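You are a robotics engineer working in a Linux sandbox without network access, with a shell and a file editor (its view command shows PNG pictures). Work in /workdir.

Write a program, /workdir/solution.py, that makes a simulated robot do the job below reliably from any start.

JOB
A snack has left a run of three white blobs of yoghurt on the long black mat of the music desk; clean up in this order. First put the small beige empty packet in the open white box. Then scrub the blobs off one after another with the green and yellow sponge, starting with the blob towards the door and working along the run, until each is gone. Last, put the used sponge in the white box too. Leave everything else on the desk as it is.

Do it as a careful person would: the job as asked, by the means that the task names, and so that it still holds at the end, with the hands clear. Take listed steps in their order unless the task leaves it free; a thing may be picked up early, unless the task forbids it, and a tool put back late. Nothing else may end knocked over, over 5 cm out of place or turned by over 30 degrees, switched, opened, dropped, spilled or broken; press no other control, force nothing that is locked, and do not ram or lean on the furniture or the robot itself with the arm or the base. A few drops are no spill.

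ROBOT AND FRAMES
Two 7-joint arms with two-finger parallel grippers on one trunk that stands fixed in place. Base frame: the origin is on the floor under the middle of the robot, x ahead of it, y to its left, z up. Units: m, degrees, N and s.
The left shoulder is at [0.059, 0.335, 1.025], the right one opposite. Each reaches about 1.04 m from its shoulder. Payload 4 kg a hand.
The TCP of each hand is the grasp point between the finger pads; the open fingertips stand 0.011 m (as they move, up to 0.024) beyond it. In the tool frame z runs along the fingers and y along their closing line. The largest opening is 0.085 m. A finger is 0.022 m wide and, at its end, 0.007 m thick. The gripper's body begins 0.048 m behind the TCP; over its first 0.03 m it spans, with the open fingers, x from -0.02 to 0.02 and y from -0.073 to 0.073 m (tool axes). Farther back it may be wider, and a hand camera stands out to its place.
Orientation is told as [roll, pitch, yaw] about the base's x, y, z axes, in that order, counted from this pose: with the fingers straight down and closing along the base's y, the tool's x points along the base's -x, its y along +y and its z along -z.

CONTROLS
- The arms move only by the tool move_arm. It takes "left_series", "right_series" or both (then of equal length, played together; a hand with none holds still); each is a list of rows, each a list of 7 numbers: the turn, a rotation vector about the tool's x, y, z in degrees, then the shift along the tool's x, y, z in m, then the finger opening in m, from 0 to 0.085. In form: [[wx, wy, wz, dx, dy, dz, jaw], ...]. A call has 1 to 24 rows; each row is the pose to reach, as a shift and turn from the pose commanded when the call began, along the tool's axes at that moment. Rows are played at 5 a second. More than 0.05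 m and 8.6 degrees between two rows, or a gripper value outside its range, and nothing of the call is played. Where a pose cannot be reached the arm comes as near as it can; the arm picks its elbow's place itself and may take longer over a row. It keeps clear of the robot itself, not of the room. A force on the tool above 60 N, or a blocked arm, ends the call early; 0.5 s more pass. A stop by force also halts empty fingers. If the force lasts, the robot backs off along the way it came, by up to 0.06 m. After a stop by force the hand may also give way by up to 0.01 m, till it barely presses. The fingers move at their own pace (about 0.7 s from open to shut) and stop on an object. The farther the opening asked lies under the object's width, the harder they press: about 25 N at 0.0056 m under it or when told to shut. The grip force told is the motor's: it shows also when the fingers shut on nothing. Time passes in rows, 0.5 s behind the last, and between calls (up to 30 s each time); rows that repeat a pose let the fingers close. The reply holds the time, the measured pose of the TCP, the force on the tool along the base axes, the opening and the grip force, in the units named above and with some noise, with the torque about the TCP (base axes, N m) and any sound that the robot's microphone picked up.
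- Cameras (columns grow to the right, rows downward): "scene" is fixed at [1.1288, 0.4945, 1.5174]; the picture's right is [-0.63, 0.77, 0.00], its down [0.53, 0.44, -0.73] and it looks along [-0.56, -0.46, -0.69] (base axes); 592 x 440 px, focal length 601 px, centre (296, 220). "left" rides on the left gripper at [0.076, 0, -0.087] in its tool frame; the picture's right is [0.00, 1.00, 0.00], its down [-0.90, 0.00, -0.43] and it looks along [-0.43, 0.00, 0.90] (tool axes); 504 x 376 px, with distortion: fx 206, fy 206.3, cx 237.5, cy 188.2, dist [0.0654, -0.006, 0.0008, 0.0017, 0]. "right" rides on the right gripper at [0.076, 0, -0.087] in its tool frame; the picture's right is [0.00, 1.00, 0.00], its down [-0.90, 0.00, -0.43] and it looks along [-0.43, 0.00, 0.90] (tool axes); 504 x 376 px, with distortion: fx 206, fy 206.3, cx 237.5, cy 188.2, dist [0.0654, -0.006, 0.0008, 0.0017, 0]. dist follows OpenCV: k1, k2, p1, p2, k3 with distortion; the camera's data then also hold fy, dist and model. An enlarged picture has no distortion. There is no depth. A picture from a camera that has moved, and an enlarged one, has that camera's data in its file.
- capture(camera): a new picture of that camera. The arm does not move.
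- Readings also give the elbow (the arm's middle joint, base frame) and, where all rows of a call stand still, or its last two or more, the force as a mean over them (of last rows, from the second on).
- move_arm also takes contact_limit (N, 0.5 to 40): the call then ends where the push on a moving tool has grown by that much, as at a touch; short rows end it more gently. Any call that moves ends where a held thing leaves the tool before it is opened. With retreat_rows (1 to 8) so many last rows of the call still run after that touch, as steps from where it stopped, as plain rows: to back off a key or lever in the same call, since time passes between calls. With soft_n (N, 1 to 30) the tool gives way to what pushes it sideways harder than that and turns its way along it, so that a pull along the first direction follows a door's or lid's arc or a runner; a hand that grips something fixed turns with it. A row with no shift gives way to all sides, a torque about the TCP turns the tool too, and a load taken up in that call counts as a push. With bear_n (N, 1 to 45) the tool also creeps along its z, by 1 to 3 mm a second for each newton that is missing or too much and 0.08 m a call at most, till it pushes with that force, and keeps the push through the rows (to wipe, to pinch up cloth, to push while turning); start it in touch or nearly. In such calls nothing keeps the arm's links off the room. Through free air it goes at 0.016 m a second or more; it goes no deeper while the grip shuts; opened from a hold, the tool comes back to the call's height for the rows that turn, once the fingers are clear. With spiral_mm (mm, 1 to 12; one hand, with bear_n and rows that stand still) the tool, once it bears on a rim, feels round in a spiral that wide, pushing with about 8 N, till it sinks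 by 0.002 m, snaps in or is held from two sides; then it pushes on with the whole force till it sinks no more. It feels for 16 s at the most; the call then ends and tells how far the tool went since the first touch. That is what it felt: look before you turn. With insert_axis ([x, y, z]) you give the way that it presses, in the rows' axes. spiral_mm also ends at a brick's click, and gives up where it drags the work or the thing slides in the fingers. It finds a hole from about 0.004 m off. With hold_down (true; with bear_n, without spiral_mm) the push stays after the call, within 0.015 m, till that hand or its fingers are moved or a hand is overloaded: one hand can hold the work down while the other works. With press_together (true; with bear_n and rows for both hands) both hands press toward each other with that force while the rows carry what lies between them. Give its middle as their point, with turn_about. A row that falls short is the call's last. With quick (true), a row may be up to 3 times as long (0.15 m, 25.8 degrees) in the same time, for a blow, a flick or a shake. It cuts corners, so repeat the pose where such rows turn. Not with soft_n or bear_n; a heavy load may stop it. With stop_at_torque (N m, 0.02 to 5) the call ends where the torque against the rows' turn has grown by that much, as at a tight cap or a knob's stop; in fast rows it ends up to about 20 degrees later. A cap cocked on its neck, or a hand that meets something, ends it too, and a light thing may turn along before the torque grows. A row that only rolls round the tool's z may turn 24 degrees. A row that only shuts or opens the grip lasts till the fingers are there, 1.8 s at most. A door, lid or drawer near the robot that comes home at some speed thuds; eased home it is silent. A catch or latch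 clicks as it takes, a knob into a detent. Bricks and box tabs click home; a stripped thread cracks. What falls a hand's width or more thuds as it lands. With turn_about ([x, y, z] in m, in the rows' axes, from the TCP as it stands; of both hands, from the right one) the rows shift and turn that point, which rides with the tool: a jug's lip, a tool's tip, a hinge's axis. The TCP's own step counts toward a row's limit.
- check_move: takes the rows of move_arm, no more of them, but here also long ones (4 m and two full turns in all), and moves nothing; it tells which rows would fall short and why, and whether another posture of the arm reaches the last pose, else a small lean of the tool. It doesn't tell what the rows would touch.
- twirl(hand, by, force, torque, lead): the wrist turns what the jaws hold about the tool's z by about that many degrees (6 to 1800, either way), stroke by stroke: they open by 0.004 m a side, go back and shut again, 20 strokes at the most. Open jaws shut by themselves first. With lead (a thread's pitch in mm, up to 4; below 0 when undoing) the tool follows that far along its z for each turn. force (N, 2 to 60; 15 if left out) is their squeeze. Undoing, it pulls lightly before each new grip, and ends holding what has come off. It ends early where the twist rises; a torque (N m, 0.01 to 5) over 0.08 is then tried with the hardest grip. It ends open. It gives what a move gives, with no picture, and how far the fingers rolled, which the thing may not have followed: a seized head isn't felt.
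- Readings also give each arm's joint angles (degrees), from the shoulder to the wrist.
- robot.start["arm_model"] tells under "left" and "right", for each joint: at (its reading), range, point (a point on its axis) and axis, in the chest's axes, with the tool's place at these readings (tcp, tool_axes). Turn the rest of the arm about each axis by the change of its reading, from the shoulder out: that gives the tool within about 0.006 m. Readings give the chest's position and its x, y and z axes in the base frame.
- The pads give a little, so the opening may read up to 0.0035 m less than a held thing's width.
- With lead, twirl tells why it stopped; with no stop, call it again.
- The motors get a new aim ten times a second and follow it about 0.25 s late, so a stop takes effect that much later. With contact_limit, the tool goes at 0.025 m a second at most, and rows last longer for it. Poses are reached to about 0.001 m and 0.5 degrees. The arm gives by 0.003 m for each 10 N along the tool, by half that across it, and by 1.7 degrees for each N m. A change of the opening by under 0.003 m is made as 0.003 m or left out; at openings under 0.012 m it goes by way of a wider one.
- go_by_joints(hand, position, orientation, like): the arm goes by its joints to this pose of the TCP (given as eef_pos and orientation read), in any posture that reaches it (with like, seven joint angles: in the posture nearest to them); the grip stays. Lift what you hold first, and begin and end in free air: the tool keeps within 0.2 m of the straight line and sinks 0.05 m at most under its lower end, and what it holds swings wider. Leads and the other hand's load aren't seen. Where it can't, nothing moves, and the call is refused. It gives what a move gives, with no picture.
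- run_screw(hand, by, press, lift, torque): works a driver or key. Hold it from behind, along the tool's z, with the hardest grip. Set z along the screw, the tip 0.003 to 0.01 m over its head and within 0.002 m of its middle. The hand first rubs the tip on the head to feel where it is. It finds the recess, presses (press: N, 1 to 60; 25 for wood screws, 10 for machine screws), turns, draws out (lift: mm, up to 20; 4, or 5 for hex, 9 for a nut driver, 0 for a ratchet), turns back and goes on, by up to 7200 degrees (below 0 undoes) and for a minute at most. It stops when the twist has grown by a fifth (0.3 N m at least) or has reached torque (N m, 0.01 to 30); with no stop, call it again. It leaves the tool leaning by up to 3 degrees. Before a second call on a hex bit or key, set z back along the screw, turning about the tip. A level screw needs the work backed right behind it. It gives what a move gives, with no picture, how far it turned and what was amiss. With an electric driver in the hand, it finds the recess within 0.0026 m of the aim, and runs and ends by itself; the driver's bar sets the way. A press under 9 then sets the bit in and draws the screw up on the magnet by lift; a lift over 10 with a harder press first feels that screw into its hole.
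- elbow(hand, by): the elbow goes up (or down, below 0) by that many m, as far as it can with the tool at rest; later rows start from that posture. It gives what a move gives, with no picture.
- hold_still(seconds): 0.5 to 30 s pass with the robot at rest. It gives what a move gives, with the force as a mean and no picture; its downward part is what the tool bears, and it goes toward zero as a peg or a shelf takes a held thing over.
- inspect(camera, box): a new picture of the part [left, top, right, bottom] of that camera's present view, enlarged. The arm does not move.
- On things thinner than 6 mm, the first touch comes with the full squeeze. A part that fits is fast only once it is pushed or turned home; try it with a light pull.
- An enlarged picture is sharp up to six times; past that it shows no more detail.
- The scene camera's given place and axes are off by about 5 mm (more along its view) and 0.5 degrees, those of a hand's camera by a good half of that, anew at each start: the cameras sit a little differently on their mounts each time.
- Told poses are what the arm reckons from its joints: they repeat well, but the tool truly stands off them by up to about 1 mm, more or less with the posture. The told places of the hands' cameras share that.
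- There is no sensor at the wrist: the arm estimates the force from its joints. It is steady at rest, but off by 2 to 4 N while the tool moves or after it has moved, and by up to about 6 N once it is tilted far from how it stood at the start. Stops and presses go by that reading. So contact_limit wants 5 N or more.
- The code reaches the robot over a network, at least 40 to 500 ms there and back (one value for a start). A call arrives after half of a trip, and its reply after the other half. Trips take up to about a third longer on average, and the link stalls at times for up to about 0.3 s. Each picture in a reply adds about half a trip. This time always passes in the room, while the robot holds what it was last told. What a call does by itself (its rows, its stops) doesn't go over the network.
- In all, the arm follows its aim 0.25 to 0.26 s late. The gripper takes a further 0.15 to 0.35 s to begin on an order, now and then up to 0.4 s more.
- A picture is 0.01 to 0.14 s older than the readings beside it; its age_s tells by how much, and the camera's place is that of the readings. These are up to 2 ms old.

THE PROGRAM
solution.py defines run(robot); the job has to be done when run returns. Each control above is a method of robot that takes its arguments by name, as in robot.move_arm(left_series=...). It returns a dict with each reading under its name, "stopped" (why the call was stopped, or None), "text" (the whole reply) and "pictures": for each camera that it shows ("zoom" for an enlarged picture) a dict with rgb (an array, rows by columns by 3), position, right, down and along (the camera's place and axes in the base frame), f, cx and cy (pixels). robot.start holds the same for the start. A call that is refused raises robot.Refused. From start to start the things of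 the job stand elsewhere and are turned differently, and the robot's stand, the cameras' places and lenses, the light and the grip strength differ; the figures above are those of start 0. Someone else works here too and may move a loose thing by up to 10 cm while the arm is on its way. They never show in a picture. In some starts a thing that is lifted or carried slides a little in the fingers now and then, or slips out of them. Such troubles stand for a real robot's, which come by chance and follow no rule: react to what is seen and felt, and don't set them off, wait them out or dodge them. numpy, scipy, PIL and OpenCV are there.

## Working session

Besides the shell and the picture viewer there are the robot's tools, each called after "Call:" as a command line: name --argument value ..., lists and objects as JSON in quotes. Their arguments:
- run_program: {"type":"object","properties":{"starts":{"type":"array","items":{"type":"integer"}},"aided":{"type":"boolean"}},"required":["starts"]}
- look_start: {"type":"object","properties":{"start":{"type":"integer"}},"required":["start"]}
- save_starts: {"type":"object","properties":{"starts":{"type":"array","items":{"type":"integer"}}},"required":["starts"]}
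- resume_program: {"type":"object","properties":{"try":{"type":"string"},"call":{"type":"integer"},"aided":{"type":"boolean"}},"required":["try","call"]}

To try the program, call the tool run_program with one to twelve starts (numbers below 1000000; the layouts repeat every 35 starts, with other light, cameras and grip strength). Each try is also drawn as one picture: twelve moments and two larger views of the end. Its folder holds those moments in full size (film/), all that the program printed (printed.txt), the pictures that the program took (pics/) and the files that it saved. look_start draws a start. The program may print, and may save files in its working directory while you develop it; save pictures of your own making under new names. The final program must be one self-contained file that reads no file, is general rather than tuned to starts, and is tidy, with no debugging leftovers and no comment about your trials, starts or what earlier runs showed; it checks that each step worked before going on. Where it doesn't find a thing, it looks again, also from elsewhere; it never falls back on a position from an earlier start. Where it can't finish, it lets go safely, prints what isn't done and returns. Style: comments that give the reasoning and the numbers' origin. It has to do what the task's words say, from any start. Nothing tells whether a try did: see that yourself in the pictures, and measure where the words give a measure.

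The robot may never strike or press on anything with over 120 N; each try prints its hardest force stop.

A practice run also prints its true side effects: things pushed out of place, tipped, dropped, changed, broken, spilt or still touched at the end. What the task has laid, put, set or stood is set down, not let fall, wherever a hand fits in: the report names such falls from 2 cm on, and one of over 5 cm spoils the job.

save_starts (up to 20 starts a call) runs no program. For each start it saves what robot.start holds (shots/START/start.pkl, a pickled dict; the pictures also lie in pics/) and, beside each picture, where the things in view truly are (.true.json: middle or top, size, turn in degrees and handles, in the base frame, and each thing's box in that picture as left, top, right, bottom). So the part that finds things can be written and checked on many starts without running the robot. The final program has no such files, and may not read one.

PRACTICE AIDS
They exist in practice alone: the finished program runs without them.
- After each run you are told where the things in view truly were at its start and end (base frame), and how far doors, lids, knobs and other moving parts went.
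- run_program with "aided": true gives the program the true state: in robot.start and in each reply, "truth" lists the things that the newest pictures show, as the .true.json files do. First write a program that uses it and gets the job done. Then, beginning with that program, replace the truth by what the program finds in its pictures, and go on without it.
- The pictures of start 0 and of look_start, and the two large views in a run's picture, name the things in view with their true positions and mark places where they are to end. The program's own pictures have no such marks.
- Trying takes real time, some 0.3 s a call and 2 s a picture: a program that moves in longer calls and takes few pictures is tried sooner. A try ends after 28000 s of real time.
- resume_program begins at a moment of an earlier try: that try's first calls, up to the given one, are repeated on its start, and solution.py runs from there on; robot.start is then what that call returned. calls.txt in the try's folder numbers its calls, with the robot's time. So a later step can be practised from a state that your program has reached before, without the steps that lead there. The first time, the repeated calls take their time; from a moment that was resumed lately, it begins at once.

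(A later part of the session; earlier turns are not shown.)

```bash
cd /workdir && sed -n 1,420p solution.py
```

```text
"""Clean the music desk: packet into the box, blobs scrubbed off from the door's end, sponge into the box.

All that the job needs is bright or coloured and lies on a black mat. So the hand cameras' pictures are laid flat on
the mat's plane, and blocks of known size are fitted to the outlines there. The hand on the box's side (the worker)
fills the box and scrubs; the other (the helper) passes on what the worker cannot take, and watches the scrubbing.

Lengths are in m, angles in degrees, places in the base frame. A pose is [x, y, z, yaw, pitch, roll, jaw] of a TCP.
"""
from dataclasses import dataclass, replace
from functools import cached_property, lru_cache
from itertools import combinations, product

import cv2
import numpy as np
from scipy.optimize import least_squares
from scipy.spatial.transform import Rotation


@dataclass(frozen=True)
class Kind:
    """A thing of the job. Its size tells it from the others and undoes the perspective."""
    name: str
    size: tuple
    corner: float = 0.0
    soft: bool = False


PACKET = Kind('packet', (0.070, 0.044, 0.016))
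SPONGE = Kind('sponge', (0.094, 0.064, 0.032), corner=0.005, soft=True)
BOX = Kind('box', (0.150, 0.135, 0.050), corner=0.015)
BOX_WALL = 0.003     # thickness of the box's walls and floor
BLOB_RADIUS = 0.025  # a blob is at most 0.05 across
USUAL_Z = 0.753      # a 3 mm mat on a desk of standard height; checked by triangulation

WRIST = 0.3095       # from the wrist's bend to the TCP, by the arm's model
REACH = 0.722        # from shoulder to wrist; at 0.735 the arm is straight and follows badly
CRUISE = 0.070       # over the mat, for all that travels: 0.02 above the box, the tallest thing on it
TOUCH = 6.0          # N that end a descent; the force reading errs by up to 4 N in motion
OPEN = 0.085


class Setback(Exception):
    """A step went wrong and may be tried again after a new look."""


class Stuck(Exception):
    """The job cannot go on."""


# ---------------------------------------------------------------------------------------------------------- geometry

def heading(yaw):
    return np.array([np.cos(np.radians(yaw)), np.sin(np.radians(yaw))])


def axes_of(attitude):
    """The tool's axes at (yaw, pitch, roll). A pitch above 0 leans the wrist towards heading(yaw), camera on top."""
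    return Rotation.from_euler('ZYX', attitude, degrees=True).as_matrix() @ np.diag([-1.0, 1.0, -1.0])


def placed(points, pose):
    """Points of the tool frame in the base frame."""
    return points @ axes_of(pose[3:6]).T + pose[:3]


def shifted(pose, xy=(0, 0), z=0.0):
    return pose + [*xy, z, 0, 0, 0, 0]


def with_jaw(pose, jaw):
    return np.r_[pose[:6], jaw]


def line(start, end, step=0.035):
    """The poses from start to end, in steps well within a row's limits of 0.05 m and 8.6 degrees."""
    count = int(max(np.linalg.norm((end - start)[:3]) / step, np.abs(end - start)[3:6].sum() / 7.5)) + 1
    return [with_jaw(pose, end[6]) for pose in np.linspace(start, end, count + 1)[1:]]


def tip_length(jaw):
    """How far the fingertips stand beyond the TCP: 0.011 open and 0.024 shut, on the arc of a 57 mm link."""
    return np.sqrt(0.05715 ** 2 - (jaw / 2 - 0.0049) ** 2) - 0.0325


def hand_parts(jaw):
    """The hand as blocks in the tool frame, each given by its 8 corners."""
    tip, face = tip_length(jaw), jaw / 2
    spans = [((-0.020, 0.020), (-face - 0.040, face + 0.040), (-0.065, -0.048)),  # palm and inner links
             ((-0.040, 0.040), (-0.073, 0.073), (-0.125, -0.065)),                # outer links and body
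             ((-0.054, 0.097), (-0.017, 0.017), (-0.125, -0.083)),                # camera and its holder
             ((-0.046, 0.078), (-0.046, 0.046), (-0.180, -0.125))]                # wrist
    for s in (-1, 1):
        spans += [((-0.011, 0.011), (s * face, s * (face + 0.007)), (tip - 0.041, tip)),                 # pad
                  ((-0.0075, 0.0075), (s * face, s * (face + 0.0145)), (tip - 0.041, tip - 0.006)),      # finger
                  ((-0.0135, 0.0135), (s * (face - 0.01), s * (face + 0.0325)), (-0.048, tip - 0.041))]  # knuckle
    return np.array([list(product(*span)) for span in spans])


@lru_cache(maxsize=None)
def hand_points(jaw):
    """Points along the edges of the hand's parts, for measuring clearances."""
    edges = [(a, b) for a, b in combinations(range(8), 2) if a ^ b in (1, 2, 4)]
    return np.vstack([np.linspace(part[a], part[b], 9) for part in hand_parts(jaw) for a, b in edges])


def hand_at(pose):
    return placed(hand_points(round(pose[6], 4)), pose)


@dataclass(frozen=True)
class Block:
    """A thing that stands level: its middle, the heading of its first side, its size and the height of its foot."""
    xy: np.ndarray
    yaw: float
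    size: tuple
    foot: float
    corner: float = 0.0

    @property
    def top(self):
        return self.foot + self.size[2]

    @property
    def sides(self):
        return np.array([heading(self.yaw), heading(self.yaw + 90)])

    def vertices(self):
        """The corners of its foot, in order round it, then those of its top. A rounded thing has a smaller foot."""
        half = np.array(self.size[:2]) / 2 - self.corner
        arc = heading(np.add.outer((0, 90, 180, 270), (10, 45, 80) if self.corner else (45,)).ravel()).T
        return np.vstack([np.c_[(half * np.sign(arc) + radius * arc) @ self.sides + self.xy, np.full(len(arc), z)]
                          for radius, z in ((0.75 * self.corner, self.foot), (self.corner, self.top))])

    def outline(self):
        """Points round its widest part, at the height of its foot."""
        ring = np.split(self.vertices(), 2)[1] - (0, 0, self.size[2])
        return np.linspace(ring, np.roll(ring, -1, 0), 12).reshape(-1, 3)

    def swollen(self, by):
        return replace(self, size=tuple(np.add(self.size, (2 * by, 2 * by, by))))

    def beside(self, points):
        """How far the points lie outside its footprint; below 0 inside."""
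        out = np.abs((points[..., :2] - self.xy) @ self.sides.T) - np.array(self.size[:2]) / 2 + self.corner
        return np.linalg.norm(np.maximum(out, 0), axis=-1) + np.minimum(out.max(-1), 0) - self.corner

    def off(self, other):
        """How far it lies from another: the farthest that a corner is from the other's nearest."""
        return np.linalg.norm(self.vertices()[:, None, :2] - other.vertices()[:, :2], axis=2).min(1).max()


@dataclass(frozen=True)
class Grip:
    """A way to hold a thing."""
    kind: Kind
    size: tuple     # the thing's: along the pads, between them, upwards
    pitch: float
    roll: float
    shift: float    # of the pads from the thing's middle, along them
    depth: float    # of the fingertips under the thing's top, at the most

    @property
    def shut(self):
        # Fully shut fingers would squeeze the sponge out and press the packet with 25 N. These give 6 and 10 N.
        return self.size[1] * 0.625 if self.kind.soft else self.size[1] - 0.0045

    @property
    def loose(self):
        """The opening that lets go where there is little room."""
        return self.size[1] + (0.012 if self.kind.soft else 0.005)

    @property
    def wide(self):
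        """The opening for going down round the thing."""
        return min(OPEN, self.size[1] + 0.02)

    @cached_property
    def offset(self):
        """The TCP's place from the middle of the thing's foot, at yaw 0."""
        axes = axes_of((0, self.pitch, self.roll))
        lowest = min((hand_parts(jaw) @ axes[2]).min() for jaw in (self.shut, self.wide))
        tip = tip_length(self.shut) * axes[:, 2]
        # The tips stay 3 mm off the mat; with the sponge they leave room for it to be pressed down.
        z = max((0.0065 if self.kind.soft else 0.003) - lowest, self.size[2] - self.depth - tip[2])
        middle_of_touch = tip + axes[:, 2] / axes[2, 2] * (self.size[2] - z - tip[2]) / 2
        return np.r_[(self.shift, 0) - middle_of_touch[:2], z]

    def block(self, xy, yaw, foot):
        return Block(np.asarray(xy), yaw, self.size, foot, self.kind.corner)

    def corners(self, margin=0.0):
        """The held thing's corners in the tool frame."""
        block = Block(np.zeros(2), 0, np.add(self.size, 2 * margin), -margin)
        return (block.vertices() - self.offset) @ axes_of((0, self.pitch, self.roll))

    def pose(self, xy, yaw, foot, tilt=0, lean=0):
        """The pose that stands the thing there; with the hand's pitch and roll changed, on its lowest corner."""
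        attitude = (yaw, self.pitch + tilt, self.roll + lean)
        corners = self.corners() @ axes_of(attitude).T
        return np.r_[xy - corners.mean(0)[:2], foot - corners[:, 2].min(), attitude, self.shut]


# -------------------------------------------------------------------------------------------------------- perception

def disc(cells):
    return cv2.getStructuringElement(cv2.MORPH_ELLIPSE, (cells, cells))


def grown(mask, cells):
    return cv2.dilate(mask.astype(np.uint8), disc(2 * cells + 1)) > 0


def shrunk(mask, cells):
    return ~grown(~mask, cells)


def opened(mask, cells=2):
    return grown(shrunk(mask, cells), cells)


def patches(mask, least):
    """The mask's connected parts of at least so many cells, the largest first."""
    count, labels, stats, _ = cv2.connectedComponentsWithStats(mask.astype(np.uint8))
    areas = stats[:, cv2.CC_STAT_AREA]
    return [labels == i for i in sorted(range(1, count), key=lambda i: -areas[i]) if areas[i] >= least]


def cast(eye, points, z):
    """Where the rays from the eye through the points meet the height z."""
    return eye[:2] + (points[..., :2] - eye[:2]) * (eye[2] - z) / (eye[2] - points[..., 2:])


def mounted(eye, axes, mount):
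    """A camera's place and axes after its mounting error: a shift and a rotation vector in its own axes."""
    return eye + mount[:3] @ axes, Rotation.from_rotvec(mount[3:]).as_matrix() @ axes


def beyond_hull(points, corners):
    """How far the points lie outside the corners' convex hull; below 0 inside."""
    hull = corners[cv2.convexHull(corners.astype(np.float32), returnPoints=False)[:, 0]]
    edges = np.roll(hull, -1, 0) - hull
    normals = edges[:, ::-1] * (1, -1) / np.linalg.norm(edges, axis=1, keepdims=True)
    return (points @ normals.T - (hull * normals).sum(1)).max(1)


class Picture:
    """A picture by an arm's camera as an ideal pinhole view, with the blocks that hid parts of it."""

    def __init__(self, arm, data, hiding):
        self.arm, self.hiding = arm, hiding
        self.told = np.array(data['position'], float), np.array([data['right'], data['down'], data['along']], float)
        # The told centre counts from the picture's edge, OpenCV from the middle of the first pixel.
        self.lens = np.array([[data['f'], 0, data['cx'] - 0.5],
                              [0, data.get('fy', data['f']), data['cy'] - 0.5], [0, 0, 1]])
        self.rgb = np.ascontiguousarray(data['rgb'], np.uint8)
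        self.filled = np.full(self.rgb.shape[:2], 255, np.uint8)
        if 'dist' in data:
            self.rgb, self.filled = (cv2.undistort(image, self.lens, np.array(data['dist'], float))
                                     for image in (self.rgb, self.filled))

    @property
    def camera(self):
        return mounted(*self.told, self.arm.mount)

    def pixels(self, points):
        eye, axes = self.camera
        scaled = (points - eye) @ axes.T @ self.lens.T
        return scaled[..., :2] / scaled[..., 2:]

    def clear(self):
        """The pixels that show the room. A margin of 5 covers an error of 2.5 mm in the fingertips' place."""
        eye, axes = self.camera
        clear = self.filled.copy()
        for block in self.hiding:
            if ((block - eye) @ axes[2]).min() > 0.002:
                cv2.fillConvexPoly(clear, cv2.convexHull(np.clip(self.pixels(block), -2e4, 2e4).astype(np.int32)), 0)
        return shrunk(clear == 255, 5)

    def door(self):
        """The heading of the door, the one large area of orange-brown wood that is not on the desk, or None."""
        hue, saturation, value = np.moveaxis(cv2.cvtColor(cv2.blur(self.rgb, (3, 3)), cv2.COLOR_RGB2HSV), 2, 0)
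        rows, columns = np.indices(hue.shape)
        rays = np.dstack([columns, rows, np.ones(hue.shape)]) @ np.linalg.inv(self.lens).T @ self.camera[1]
        rays /= np.linalg.norm(rays, axis=2, keepdims=True)
        # OpenCV's hue runs to 180: the keyboard's red lies under 4, the desk's yellow over 18.
        wood = (hue >= 5) & (hue <= 16) & (saturation > 110) & (value > 40) & (rays[..., 2] > -0.6)
        found = patches(opened(wood), 0.01 * wood.size)
        return rays[found[0]].mean(0)[:2] if found else None


class View:
    """A picture laid flat on the mat's plane in cells of 1 mm (rows along x, columns along y), sorted by colour."""
    CELL = 0.001

    def __init__(self, picture, bounds, z):
        self.eye, axes = picture.camera
        self.origin, self.z = bounds[0], z
        rows, columns = (int(n) for n in (bounds[1] - bounds[0]) / self.CELL)
        plane = np.column_stack([(0, self.CELL, 0), (self.CELL, 0, 0), np.r_[self.origin, z] - self.eye])
        rgb, clear = (cv2.warpPerspective(image, picture.lens @ axes @ plane, (columns, rows),
                                          flags=cv2.INTER_LINEAR | cv2.WARP_INVERSE_MAP)
                      for image in (picture.rgb, picture.clear().astype(np.uint8)))
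        self.seen = clear > 0
        self.seen[[0, -1]] = self.seen[:, [0, -1]] = False
        rgb = cv2.GaussianBlur(rgb.astype(np.float32), (0, 0), 0.8) + 1
        # Exposure and colour cast differ from picture to picture, so all colours are taken relative to the mat's.
        level = rgb.sum(2)
        dark = self.seen & (level <= 2 * np.percentile(level[self.seen], 25)) if self.seen.any() else level > 0
        r, g, b = np.moveaxis(rgb / np.median(rgb[dark], axis=0), 2, 0)
        light = (r + g + b) / 3 * self.seen
        # Lit things are 3 to 5 times as bright as the mat; their shaded sides keep only their colour. Warmth is
        # 0.1 for white, 0.3 for beige and 0.7 for yellow. Where even blue is burnt out, the thing is white.
        warmth = np.where(rgb[..., 2] > 245, 0, np.log((r + g) / 2 / b))
        self.red = self.seen & (r > 2 * g) & (r > 1.5)
        green = self.seen & (g - np.maximum(r, b) > 0.08 + 0.11 * light) & (rgb[..., 2] < 245)
        warm = (light > 0.9) & (warmth > 0.18) & ~self.red
        self.white = (light > 1.9) & (np.abs(warmth) <= 0.18) & ~green
        # Opening drops grain and the thin lines printed on the mat; closing joins the sponge's two layers.
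        self.green = opened(green)
        self.spongy = shrunk(grown(opened(green | warm & (warmth > 0.45)), 2), 2)
        self.beige = opened(warm & ~grown(self.spongy, 1))
        self.bare = self.seen & (light < 2.1) & ~opened((light > 1.6) | green | warm | self.red)

    def places(self, mask):
        return self.origin + np.argwhere(mask) * self.CELL

    def shadow(self, block):
        """The cells that the block covers in this view."""
        cells = np.clip((cast(self.eye, block.vertices(), self.z) - self.origin) / self.CELL, -2e4, 2e4)
        mask = np.zeros(self.seen.shape, np.uint8)
        return cv2.fillConvexPoly(mask, cv2.convexHull(np.round(cells[:, ::-1]).astype(np.int32)), 1) > 0

    def whole(self, patch):
        return self.seen[grown(patch, 2)].all()

    def blobs(self):
        """The middles of the white patches of a blob's size (about 1300 cells) with bare mat all round."""
        return [self.places(patch).mean(0) for patch in patches(opened(self.white), 600)
                if patch.sum() < 2200 and self.bare[grown(patch, 6) & ~grown(patch, 4)].mean() > 0.97]

    def colour(self, kind):
        return {PACKET: self.beige, SPONGE: self.spongy, BOX: self.white}[kind]

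    def find(self, kind, yaw=None, share=0.5):
        """The thing as a block, if that share of it shows and fits one. A yaw that it once had settles a doubt."""
        length, width, height = kind.size
        flat = Block(np.zeros(2), 0, kind.size, self.z, kind.corner)
        # A small thing that has fallen may stand on a side.
        ways = [flat] if kind is BOX else [flat, replace(flat, size=(length, height, width)),
                                           replace(flat, size=(width, height, length))]
        found = patches(self.colour(kind), 3000 if kind is BOX else 800)[:2]
        if kind is PACKET:
            # Overexposed, it looks white; then only its size tells it from the blobs and the box.
            found += [patch for patch in patches(opened(self.white | self.beige), 2800)
                      if patch.sum() < 6500 and self.whole(patch)]
        plain = self.seen if kind is SPONGE else self.seen & ~grown(self.spongy, 3)
        for patch, shape in product(found, ways):
            block = self.fit(patch, shape, plain, yaw)
            if block and self.share(block) > share and not self.rules_out(block):
                return block
        return None

    def guess(self, kind, foot):
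        """A rough block for a thing that is in full view but fits no outline, as when it leans on something."""
        for patch in patches(self.colour(kind), 0.6 * kind.size[0] * kind.size[1] / self.CELL ** 2)[:1]:
            if self.whole(patch):
                cells = np.c_[self.places(patch), np.full(patch.sum(), self.z)]
                middle, (a, b), turn = cv2.minAreaRect(cast(self.eye, cells, foot + kind.size[2]).astype(np.float32))
                return Block(np.array(middle), turn + 90 * (b > a), kind.size, foot, kind.corner)
        return None

    def fit(self, patch, shape, plain, yaw):
        """The shape, moved so that its outline matches the patch's border where that is in plain view, or None."""
        contours = cv2.findContours(patch.astype(np.uint8), cv2.RETR_EXTERNAL, cv2.CHAIN_APPROX_NONE)[0]
        cells = np.vstack(contours)[::2, 0, ::-1]
        # The things are convex, so dents in the border are shade or something in front of them.
        true_edge = (beyond_hull(cells, cells) > -3) & shrunk(plain, 2)[cells[:, 0], cells[:, 1]]
        border = self.origin + cells[true_edge] * self.CELL
        if len(border) < 40:
            return None

        def block_at(pose):
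            return replace(shape, xy=pose[:2] / 1000, yaw=pose[2] % 180)

        def misfit(pose):
            """In mm. Blur swells a patch by 1 mm, give or take 2; the last unknown stands for that."""
            beyond = 1000 * beyond_hull(border, cast(self.eye, block_at(pose).vertices(), self.z))
            return np.r_[beyond - 1 - 2 * np.tanh(pose[3]), np.full(8, pose[3])]

        def cost(fit):
            turned = yaw is not None and abs((fit.x[2] - yaw + 90) % 180 - 90) > 45
            return np.minimum(fit.fun ** 2, 16).mean() + 1.5 * turned

        inside = self.places(patch)
        middle = 1000 * cast(self.eye, np.r_[inside.mean(0), self.z], shape.top - shape.size[2] / 3)
        starts = [(*middle, cv2.minAreaRect(inside.astype(np.float32))[2] + turn) for turn in range(0, 180, 45)]
        if yaw is not None:
            starts += [(*middle + 25 * heading(yaw + turn), yaw) for turn in range(45, 360, 90)]
        fits = sorted((least_squares(misfit, [*start, 0], loss='soft_l1', max_nfev=25) for start in starts), key=cost)
        block = block_at(fits[0].x)
        rival = min((cost(fit) for fit in fits if block_at(fit.x).off(block) > 0.006), default=np.inf)
        # Most of the border must lie on the outline, and no other pose may come near.
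        return block if cost(fits[0]) < 3 and rival > 1.5 * cost(fits[0]) + 0.7 else None

    def share(self, block):
        """How much of the block is in view."""
        corners = (cast(self.eye, block.vertices(), self.z) / self.CELL).astype(np.float32)
        return (self.shadow(block) & self.seen).sum() / cv2.contourArea(cv2.convexHull(corners))

    def rules_out(self, block):
        """Whether bare mat reaches in where the block's top should be. Shade within a bright rim does not count."""
        lid = replace(block, foot=block.top - 0.006, size=(*block.size[:2], 0.006))
        outside, inside = ~self.shadow(block.swollen(0.005)), self.shadow(lid.swollen(-0.005))
        bare = patches(opened(self.bare, 3), 150)
        return sum((patch & inside).sum() for patch in bare if (patch & outside).any()) > 120

    def overflows(self, kind, block):
        """Whether the thing's colour runs on from the block over more than a blob's area could account for."""
        outside, inside = ~self.shadow(block.swollen(0.006)), self.shadow(block)
        beyond = sum((patch & outside).sum() for patch in patches(self.colour(kind), 150) if (patch & inside).any())
```

```bash
cd /workdir && sed -n 420,830p solution.py
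```

```text
        beyond = sum((patch & outside).sum() for patch in patches(self.colour(kind), 150) if (patch & inside).any())
        return beyond > (1500 if kind is BOX else 300)


def calibrate(pictures, desk):
    """Finds the cameras' mounting errors and the mat's height from the blobs, which all pictures must agree on."""
    arms = list({picture.arm.name: picture.arm for picture in pictures}.values())
    sights = []
    for picture in pictures:
        eye, axes = picture.camera
        for xy in desk.view(picture).blobs():
            gaps = np.linalg.norm(np.array(desk.blobs) - xy, axis=1)
            if gaps.min() < BLOB_RADIUS:
                sights.append((picture, axes @ (np.r_[xy, desk.z] - eye), gaps.argmin()))

    def errors(values, z):
        mounts, blobs = values[:12].reshape(2, 6), values[12:18].reshape(3, 2)
        misses = []
        for picture, ray, index in sights:
            eye, axes = mounted(*picture.told, mounts[arms.index(picture.arm)])
            misses.append(cast(eye, eye + ray @ axes, values[18] if z is None else z) - blobs[index])
        # Each is weighed by its spread: a blob's middle is seen to 0.6 mm, a mount is off by 2 mm and 0.3 degrees.
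        return np.r_[np.ravel(misses) / 0.0006, (mounts / np.repeat([0.002, 0.005], 3)).ravel(),
                     (values[12:18] - np.ravel(desk.blobs)) / 0.05, (values[18] - USUAL_Z) / 0.05]

    values = least_squares(errors, np.r_[np.zeros(12), np.ravel(desk.blobs), desk.z], args=(None,), loss='soft_l1').x
    # The height comes out within about 5 mm. If that bears out the standard height, the latter is the more exact.
    desk.z = USUAL_Z if abs(values[18] - USUAL_Z) < 0.008 else values[18]
    values = least_squares(errors, values, args=(desk.z,), loss='soft_l1').x
    for arm, mount in zip(arms, values[:12].reshape(2, 6)):
        arm.mount = mount


# -------------------------------------------------------------------------------------------- the desk, and planning

def gap(beside, above):
    """The least distance of points from a solid, given how far each lies beside it and above it."""
    return (np.hypot(np.maximum(beside, 0), np.maximum(above, 0)) + np.minimum(np.maximum(beside, above), 0)).min()


class Desk:
    """What is known of the desk, and the poses that follow from it."""

    def __init__(self):
        self.z = USUAL_Z
        self.bounds = None    # the open part of the mat: its least and its greatest (x, y)
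        self.keyboard = None  # the keyboard's front: x as a polynomial of y
        self.blobs = []       # the middles of those that are left
        self.things = {}      # by kind: the things that lie where they were last seen
        self.seen_from = {}   # by kind: the distance from which that was
        self.box_yaw = None   # as last seen; the box is so nearly square that a part of it does not tell

    def view(self, picture):
        return View(picture, self.bounds, self.z)

    def survey(self, pictures):
        """Finds the mat, as the dark area before the keyboard's red front, and the blobs; tells if all were found."""
        views = [View(picture, np.array([[0.45, -0.62], [1.0, 0.62]]), self.z) for picture in pictures]
        red, bare, green, spongy = (np.any([getattr(view, name) for view in views], axis=0)
                                    for name in ('red', 'bare', 'green', 'spongy'))
        fronts = patches(opened(red), 3000)
        if not fronts:
            return False
        columns = np.flatnonzero(fronts[0].any(0))
        near = fronts[0].argmax(0)[columns]
        # Where something hides the front, it seems farther off: a second fit leaves those columns out.
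        shown = near < np.polyval(np.polyfit(columns, near, 1), columns) + 2
        back = np.polyval(np.polyfit(columns[shown], near[shown], 1), np.arange(red.shape[1]))
        rows = np.arange(red.shape[0])[:, None]
        mats = patches(bare & (rows < back) & grown(fronts[0], 5).any(0), 20000)
        if not mats:
            return False
        front = int(np.median(mats[0].argmax(0)[mats[0].any(0)]))
        # Dark things adjoin the mat, so its ends are told by the desk's wood: a yellow with no green next to it.
        wood = opened(spongy & ~grown(green, 40) & (rows > front + 10) & (rows < back), 4)
        sides = np.flatnonzero(wood.sum(0) > 20)
        after = np.searchsorted(sides, np.argwhere(mats[0])[:, 1].mean())
        if not 0 < after < len(sides):
            return False
        ends = sides[after - 1:after + 1]
        origin = views[0].origin
        self.keyboard = np.polyfit(origin[1] + ends * View.CELL, origin[0] + back[ends] * View.CELL, 1)
        self.bounds = origin + np.array([[front + 3, ends[0] + 10], [back[ends].mean(), ends[1] - 8]]) * View.CELL
        sights = np.reshape([xy for picture in pictures for xy in self.view(picture).blobs()], (-1, 2))
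        same = np.linalg.norm(sights[:, None] - sights, axis=2) < 1.5 * BLOB_RADIUS
        self.blobs = [sights[group].mean(0) for group in np.unique(same, axis=0)]
        return len(self.blobs) == 3

    def update(self, picture, held=None):
        """Takes in what a picture shows of the things, and forgets those that have left their places."""
        view = self.view(picture)
        for kind in (kind for kind in (BOX, PACKET, SPONGE) if kind is not held):
            old, new = self.things.get(kind), view.find(kind, self.box_yaw if kind is BOX else None)
            distance = np.inf if new is None else np.linalg.norm(view.eye - [*new.xy, self.z])
            if old is not None and not view.rules_out(old) and not view.overflows(kind, old):
                # What was known still holds: it yields only to a fit that shows a shift or is made from nearer by.
                if new is None or new.size != old.size:
                    continue
                if new.off(old) < 0.005 and distance > self.seen_from[kind] + 0.03:
                    continue
            elif new is None:
                new = view.find(BOX, self.box_yaw, 0.3) if kind is BOX else view.guess(kind, self.z)
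            if kind is BOX and old is not None and (new is None or new.off(old) > 0.008):
                self.things = {other: block for other, block in self.things.items() if old.beside(block.xy) > 0}
            self.things.pop(kind, None)
            if new is not None:
                self.things[kind], self.seen_from[kind] = self.supported(view, kind, new), distance
                self.box_yaw = new.yaw if kind is BOX else self.box_yaw

    def supported(self, view, kind, block):
        """The block, which was seen as if on the mat, on what bears it: the mat, the box's floor or the sponge."""
        box, sponge = self.things.get(BOX), self.things.get(SPONGE)
        if sponge is not None and kind is PACKET and sponge.beside(block.outline()).min() < -0.005:
            perched = view.guess(kind, sponge.top)
            if perched is not None and sponge.beside(perched.xy) < 0:
                return perched
        return replace(block, foot=self.z + BOX_WALL) if box is not None and box.beside(block.xy) < 0 else block

    def in_box(self, kind):
        return self.things[BOX].beside(self.things[kind].vertices()).max() < 0.004

    def blob_block(self, xy):
        return Block(xy, 0, (2 * BLOB_RADIUS, 2 * BLOB_RADIUS, 0.004), self.z, BLOB_RADIUS)

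    def residue(self, picture, blob, spared):
        """The places (one for each square mm) where yoghurt is left round a blob, the blobs to be spared aside."""
        bounds = np.clip([blob - 3 * BLOB_RADIUS, blob + 3 * BLOB_RADIUS], *self.bounds)
        view = View(picture, bounds, self.z)
        if view.seen[view.shadow(self.blob_block(blob))].mean() < 0.95:
            raise Setback('the scrubbed place is not in view')
        left = view.white
        for block in [*self.things.values(), *map(self.blob_block, spared)]:
            left = left & ~grown(view.shadow(block), 10)
        return view.places(np.any([np.zeros_like(left), *patches(left, 2)], axis=0))

    def clearance(self, points, but=()):
        """How near the points come to anything solid on the desk, except the kinds named."""
        y, z = points[:, 1], points[:, 2]
        # Over the keyboard hang a microphone and a screen, so it counts as a wall. Past the mat's ends, and past
        # the box if that juts out there, stand things that are up to 0.1 high at their near edges.
        box = self.things[BOX].vertices()[:, 1] if BOX in self.things else []
        ends = np.r_[self.bounds[:, 1] + (-0.015, 0.015), box]
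        gaps = [(np.polyval(self.keyboard, y) - points[:, 0]).min(),
                gap(np.minimum(y - ends.min(), ends.max() - y), z - self.z - 0.1)]
        for kind, block in self.things.items():
            if kind not in but:
                beside = block.beside(points)
                if kind is BOX and beside[z.argmin()] < 0:
                    beside = -beside - BOX_WALL
                gaps.append(gap(beside, z - block.top))
        return min(gaps)

    def hand_clearance(self, pose, but=()):
        return self.clearance(hand_at(pose), but)

    def dryness(self, points):
        """How far those of the points that are low enough to touch a blob stay from them; below 0 they may."""
        low = points[points[:, 2] < self.z + 0.012, :2]
        return np.linalg.norm(low[:, None] - np.reshape(self.blobs, (-1, 2)), axis=2).min(initial=1.0) - BLOB_RADIUS

    def grasps(self, arm, kind, block, lasting=False):
        """The (cost, grip, pose) by which the arm can take the block, the best first.

        The arms are too short for an upright hand, so it leans: along the pads at no cost, across them only a
        little. Lasting grips, for scrubbing and for the narrow box, take the thing's shorter side.
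        """
        length, width, height = block.size
        ways = [((length, width, height), 0), ((width, length, height), 90)]
        ways = [way for way in ways if way[0][1] < OPEN - 0.01 and not (lasting and way[0][1] > way[0][0])]
        pitches = (25, 30, 35) if kind.soft and lasting else (0, 10, 15, 20, 25, 30, 35)
        # A roll lifts one pad off a flat thing: by 4 mm of the packet's 16 at 5 degrees.
        rolls = (0, -4, 4, -8, 8, -11, 11, -14, 14) if kind.soft else (0,) if lasting else (0, -5, 5)
        # Both things weigh a few grams, so they can be carried by one end where the middle is hard to get at.
        shifts = ((0,) if lasting else (0, -0.2, 0.2)) if kind.soft else (0, -0.18, 0.18, -0.36, 0.36)
        # A deeper grip would put the thing into the palm. A packet that stands on a side can be taken by its top.
        depths = (0.045, 0.007) if not kind.soft and height > kind.size[2] else (0.045,)
        found = []
        for (size, turn), pitch, roll, shift, depth in product(ways, pitches, rolls, shifts, depths):
            grip = Grip(kind, size, pitch, roll, shift * size[0], depth)
            for yaw in arm.yaws(block.yaw + turn):
                pose = grip.pose(block.xy, yaw, block.foot)
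                if arm.stretch(pose) > REACH:
                    continue
                hand = hand_at(with_jaw(pose, grip.wide))
                room = self.clearance(hand, but=[kind])
                if room > 0.002:
                    # Fingers that close through a blob would carry some of it off.
                    wet = max(0, 0.005 - self.dryness(np.vstack([hand, hand_at(pose)])))
                    cost = (abs(pitch - (30 if kind.soft else 15)) / 10 + abs(roll) / 2.5 + 6 * abs(shift) + 300 * wet
                            + 1.5 * (size[1] > size[0]) + 3 * (depth < depths[0]) + 400 * max(0, 0.010 - room)
                            + 50 * max(0, arm.stretch(pose) - REACH + 0.015))
                    found.append((cost, grip, pose))
        return sorted(found, key=lambda grasp: grasp[0])

    def suits(self, worker, grip):
        """Whether the worker can do the rest of the job with this grip."""
        if grip.size[1] > grip.size[0]:
            return False
        if grip.kind is PACKET:
            return not grip.shift or BOX in self.things and self.stowing(worker, grip) is not None
        return not grip.shift and all(self.stroke(worker, grip, blob) is not None for blob in self.blobs)

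    def lasting_grasp(self, worker, kind, block):
        return next((grasp for grasp in self.grasps(worker, kind, block, True) if self.suits(worker, grasp[1])), None)

    def relay(self, carrier, grip, worker):
        """A pose that lays the carrier's load on a free place where the worker can take it well, or None."""
        (front, right), (back, left) = self.bounds
        options = []
        for xy in map(np.array, product(np.arange(front + 0.045, back - 0.07, 0.012), np.arange(right, left, 0.02))):
            towards = worker.shoulder[:2] - xy
            middle = np.array([[*xy, self.z]])
            room = min(self.clearance(middle, but=[grip.kind]), self.dryness(middle))
            if room > 0.03 and not (BOX in self.things and self.things[BOX].beside(xy) < 0):
                # With its length towards the worker's shoulder, all the hand's lean adds to the reach.
                along = np.degrees(np.arctan2(towards[1], towards[0])) + 90 * (grip.size[1] > grip.size[0])
                cost = 20 * max(0, np.linalg.norm(towards) - 0.74) - 40 * min(room, 0.07)
                options += [(cost + abs(turn) / 40, xy, yaw)
                            for turn in (0, -20, 20, -40, 40) for yaw in carrier.yaws(along + turn)]
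        for _, xy, yaw in sorted(options, key=lambda option: option[0]):
            pose, block = grip.pose(xy, yaw, self.z), grip.block(xy, yaw, self.z)
            if carrier.stretch(pose) > REACH or np.linalg.norm(worker.shoulder[:2] - xy) > REACH + 0.6 * WRIST:
                continue
            # Dark clutter such as a cable does not show on the mat, so the strip along the keyboard is left alone.
            outline, hand = block.outline(), hand_at(with_jaw(pose, grip.wide))
            if (front + 0.015 < outline[:, 0].min() and outline[:, 0].max() < back - 0.045
                    and min(self.clearance(outline, but=[grip.kind]), self.dryness(outline)) > 0.012
                    and min(self.clearance(hand, but=[grip.kind]), self.dryness(hand)) > 0.008):
                grasp = self.lasting_grasp(worker, grip.kind, block)
                if grasp and not grasp[1].shift:
                    return pose
        return None

    def stowing(self, arm, grip):
        """The pose that sets the load down in the box and the one in which the fingers have let go, or None.

        The packet goes to one end, so that the sponge can lie flat beside it; failing that, the sponge lies on it.
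        Near a wall the knuckles must stay above the rim. For that the load may be tilted, to touch down with one
        end, as long as its middle has no more than 12 mm to settle.
        """
        box, packet = self.things[BOX], self.things.get(PACKET)
        floor = self.z + BOX_WALL
        # The finger at the wall stays where it is while the squeezed sponge is let go, so the hand moves inwards.
        give = (grip.loose - grip.shut) / 2 if grip.kind.soft else 0
        places = []
        for turn, shift in product((90, 0), np.arange(-0.036, 0.037, 0.003)):
            for yaw in arm.yaws(box.yaw + turn):
                across = heading(yaw + 90)
                xy, inwards = box.xy + shift * across, -np.sign(shift) * min(give, abs(shift)) * across
                if grip.kind is PACKET or packet is None:
                    places.append((-300 * (abs(shift) + box.size[turn == 0] / 2), xy, yaw, floor, inwards, []))
                    continue
                room = self.clearance(grip.block(xy, yaw, floor).outline())
                if room > 0.001:
                    places.append((-300 * min(room, 0.008), xy, yaw, floor, inwards, []))
                places.append((10 + 300 * np.linalg.norm(xy - packet.xy), xy, yaw, packet.top, 0 * across, [PACKET]))
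        leans = []
        for tilt, lean in product((0, -5, -10, -15, -20, 10, 15), (0, -5, 5, -10, 10)):
            corners = grip.corners() @ axes_of((0, grip.pitch + tilt, grip.roll + lean))[2]
            settling = np.ptp(corners) / 2 - grip.size[2] / 2
            if settling <= 0.012 and -5 <= grip.pitch + tilt <= 40:
                leans.append((100 * settling + abs(lean) / 10, tilt, lean))
        for place, (_, tilt, lean) in sorted(product(places, leans), key=lambda pair: pair[0][0] + pair[1][0]):
            _, xy, yaw, foot, inwards, under = place
            down = grip.pose(xy, yaw, foot, tilt, lean)
            free = with_jaw(shifted(down, inwards), grip.loose)
            if (max(arm.stretch(down), arm.stretch(free)) < REACH and self.hand_clearance(free, but=[PACKET]) > 0.004
                    and self.hand_clearance(down, but=under) > 0.004
                    and self.clearance(grip.block(xy, yaw, foot).outline(), but=[PACKET]) > 0.005):
                return down, free
        return None

    def stroke(self, arm, grip, spot, spared=()):
        """The ring of poses that takes the sponge once round over the spot, just touching the mat, or None."""
        shifts = 0.007 * np.arange(-3, 4)
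        options = []
        for yaw, dx, dy, radius in product(arm.side * np.arange(110, 211, 10), shifts, shifts, (0.014, 0.008)):
            xy = np.array([max(spot[0], self.bounds[0, 0] + 0.035) + dx, spot[1] + dy])
            # Lengthwise across the run, the sponge keeps off the next blob and the hand leans towards the robot.
            near = min((grip.block(xy, yaw, self.z).beside(blob) for blob in spared), default=1.0)
            cost = (150 * np.hypot(dx, dy) + abs(abs(yaw) - 165) / 40 + 250 * (0.014 - radius)
                    + 200 * max(0, BLOB_RADIUS + radius + 0.003 - near))
            options.append((cost, xy, yaw, radius))
        options.sort(key=lambda option: option[0])
        # If the box stands too near to keep clear of it, it may be nudged by a few mm.
        for margin, (_, xy, yaw, radius) in product((0.005, -0.006), options):
            pose, outline = grip.pose(xy, yaw, self.z), grip.block(xy, yaw, self.z).outline()
            ring = [shifted(pose, radius * heading(angle)) for angle in range(0, 360, 60)]
            if (arm.stretch(pose) + radius < REACH
                    and self.clearance(outline, but=[SPONGE]) > radius + margin
                    and all(self.hand_clearance(step, but=[SPONGE]) > margin for step in ring)):
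                return ring
        return None


# ---------------------------------------------------------------------------------------------------------- the arms

class Arm:
    """An arm with its hand and camera."""

    def __init__(self, robot, name):
        self.robot, self.name = robot, name
        self.side = 1 if name == 'left' else -1
        self.shoulder = np.array(robot.start['chest position']) + (0.059, 0.335 * self.side, 0)
        self.mount = np.zeros(6)  # the camera's mounting error
        self.grip = None          # how it holds its load, if it has one
        self.aim = np.zeros(7)    # the commanded pose, from which rows count
        self.note(robot.start)
        self.aim = with_jaw(self.pose, OPEN)

    def note(self, reply):
        roll, pitch, yaw = reply[f'{self.name}_orientation']
        yaw += 360 * round((self.aim[3] - yaw) / 360)
        self.pose = np.array([*reply[f'{self.name}_eef_pos'], yaw, pitch, roll, reply[f'{self.name}_width']])
        self.squeeze = reply[f'{self.name}_grip_force']

    def yaws(self, yaw):
        """The yaws within the wrist's range that lay the pads along this heading."""
        return [each for each in yaw % 180 + np.arange(-360, 360, 180) if 70 <= self.side * each <= 270]

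    def wrist(self, pose):
        return placed(np.array([0, 0, -WRIST]), pose) - self.shoulder

    def stretch(self, pose):
        return np.linalg.norm(self.wrist(pose))

    def blocks(self, pose, margin=0.0):
        """The hand's parts and its load at that pose."""
        load = [self.grip.corners(margin)] if self.grip else []
        return placed(np.array([*hand_parts(pose[6]), *load]), pose)

    def holds(self):
        """Fingers that were not told to shut fully press only while something is between them."""
        return self.grip is not None and self.squeeze > 1.5

    def play(self, poses, **options):
        """Moves through the poses; tells why it was stopped, if it was. A load that is lost is a setback."""
        for start in range(0, len(poses), 24):
            part, axes = poses[start:start + 24], axes_of(self.aim[3:6])
            rows = [np.r_[Rotation.from_matrix(axes.T @ axes_of(pose[3:6])).as_rotvec(degrees=True),
                          (pose - self.aim)[:3] @ axes, pose[6]].tolist() for pose in part]
            reply = self.robot.move_arm(**{f'{self.name}_series': rows}, **options)
            self.aim = part[-1]
            self.note(reply)
            if reply['stopped']:
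                self.aim = with_jaw(self.pose, self.aim[6])
            if self.grip and not self.holds():
                lost, self.grip = self.grip.kind, None
                raise Setback(f'the {lost.name} slipped out of the {self.name} hand')
            if reply['stopped']:
                return reply['stopped']
        return None

    def travel(self, goal, over):
        """Goes to the goal, or to the place above it, with hand and load no lower than the height given."""
        def lifted(pose):
            pose = shifted(pose, z=max(0, over - self.blocks(pose)[..., 2].min()))
            wrist = self.wrist(pose)
            allowed = np.sqrt((REACH + 0.003) ** 2 - wrist[2] ** 2)
            return shifted(pose, wrist[:2] * min(0, allowed / np.linalg.norm(wrist[:2]) - 1))

        end = lifted(goal)
        for _ in range(3):
            # Straight up first; the repeated pose keeps the lagging arm from cutting the corner.
            start = lifted(self.aim)
            way = [*line(self.aim, start, 0.02), start] if start[2] > self.aim[2] + 0.005 else []
            stopped = self.play(way + [lifted(pose) for pose in line(start, end)])
            if not stopped and not self.is_at(end, 0.003):
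                self.note(self.robot.hold_still(seconds=0.7))
            if not stopped and self.is_at(end, 0.003):
                return
            # After a stop or a row that fell short, the commanded pose is known only by the reading.
            self.aim = with_jaw(self.pose, self.aim[6])
        if not self.is_at(end, 0.008):
            raise Setback(f'the {self.name} hand did not get where it was sent')

    def is_at(self, pose, tolerance):
        """A degree counts as 2 mm, which is what it moves the ends of the hand."""
        error = np.abs(self.pose - pose)
        return np.linalg.norm(error[:3]) < tolerance and 0.002 * error[3:6].max() < tolerance

    def lower(self, goal):
        """Goes down to the goal till it touches something; tells by how much it stayed above it."""
        self.play(line(self.aim, with_jaw(goal, self.aim[6]), 0.02), contact_limit=TOUCH)
        return self.pose[2] - goal[2]

    def close(self, grip):
        self.play([with_jaw(self.aim, grip.shut)] * 2)
        # The pads give by up to 3.5 mm. Any other width means that the thing is askew, or that it is something else.
        if self.squeeze < 1.5 or abs(self.pose[6] - grip.shut) > 0.007:
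            self.release(with_jaw(self.aim, grip.wide))
            raise Setback(f'the {self.name} hand got no proper hold on the {grip.kind.name}')
        self.grip = grip

    def release(self, pose):
        self.grip = None
        self.play([with_jaw(self.aim, pose[6])] * 2 if np.allclose(self.aim[:6], pose[:6]) else
                  [*np.linspace(self.aim, pose, 5)[1:], pose, pose])

    def swing(self, pose):
        """Goes by the joints into a posture with the elbow up and the last joint near the middle of its range."""
        reply = self.robot.go_by_joints(hand=self.name, position=pose[:3].tolist(),
                                        orientation=[0.0, float(pose[4]), float((pose[3] + 180) % 360 - 180)],
                                        like=[5 + 15 * self.side, 35, 0, 85, 0, 25, 0])
        self.aim = with_jaw(pose, self.aim[6])
        self.note(reply)
        self.aim = with_jaw(self.pose, self.aim[6])


# ----------------------------------------------------------------------------------------------------------- the job
```

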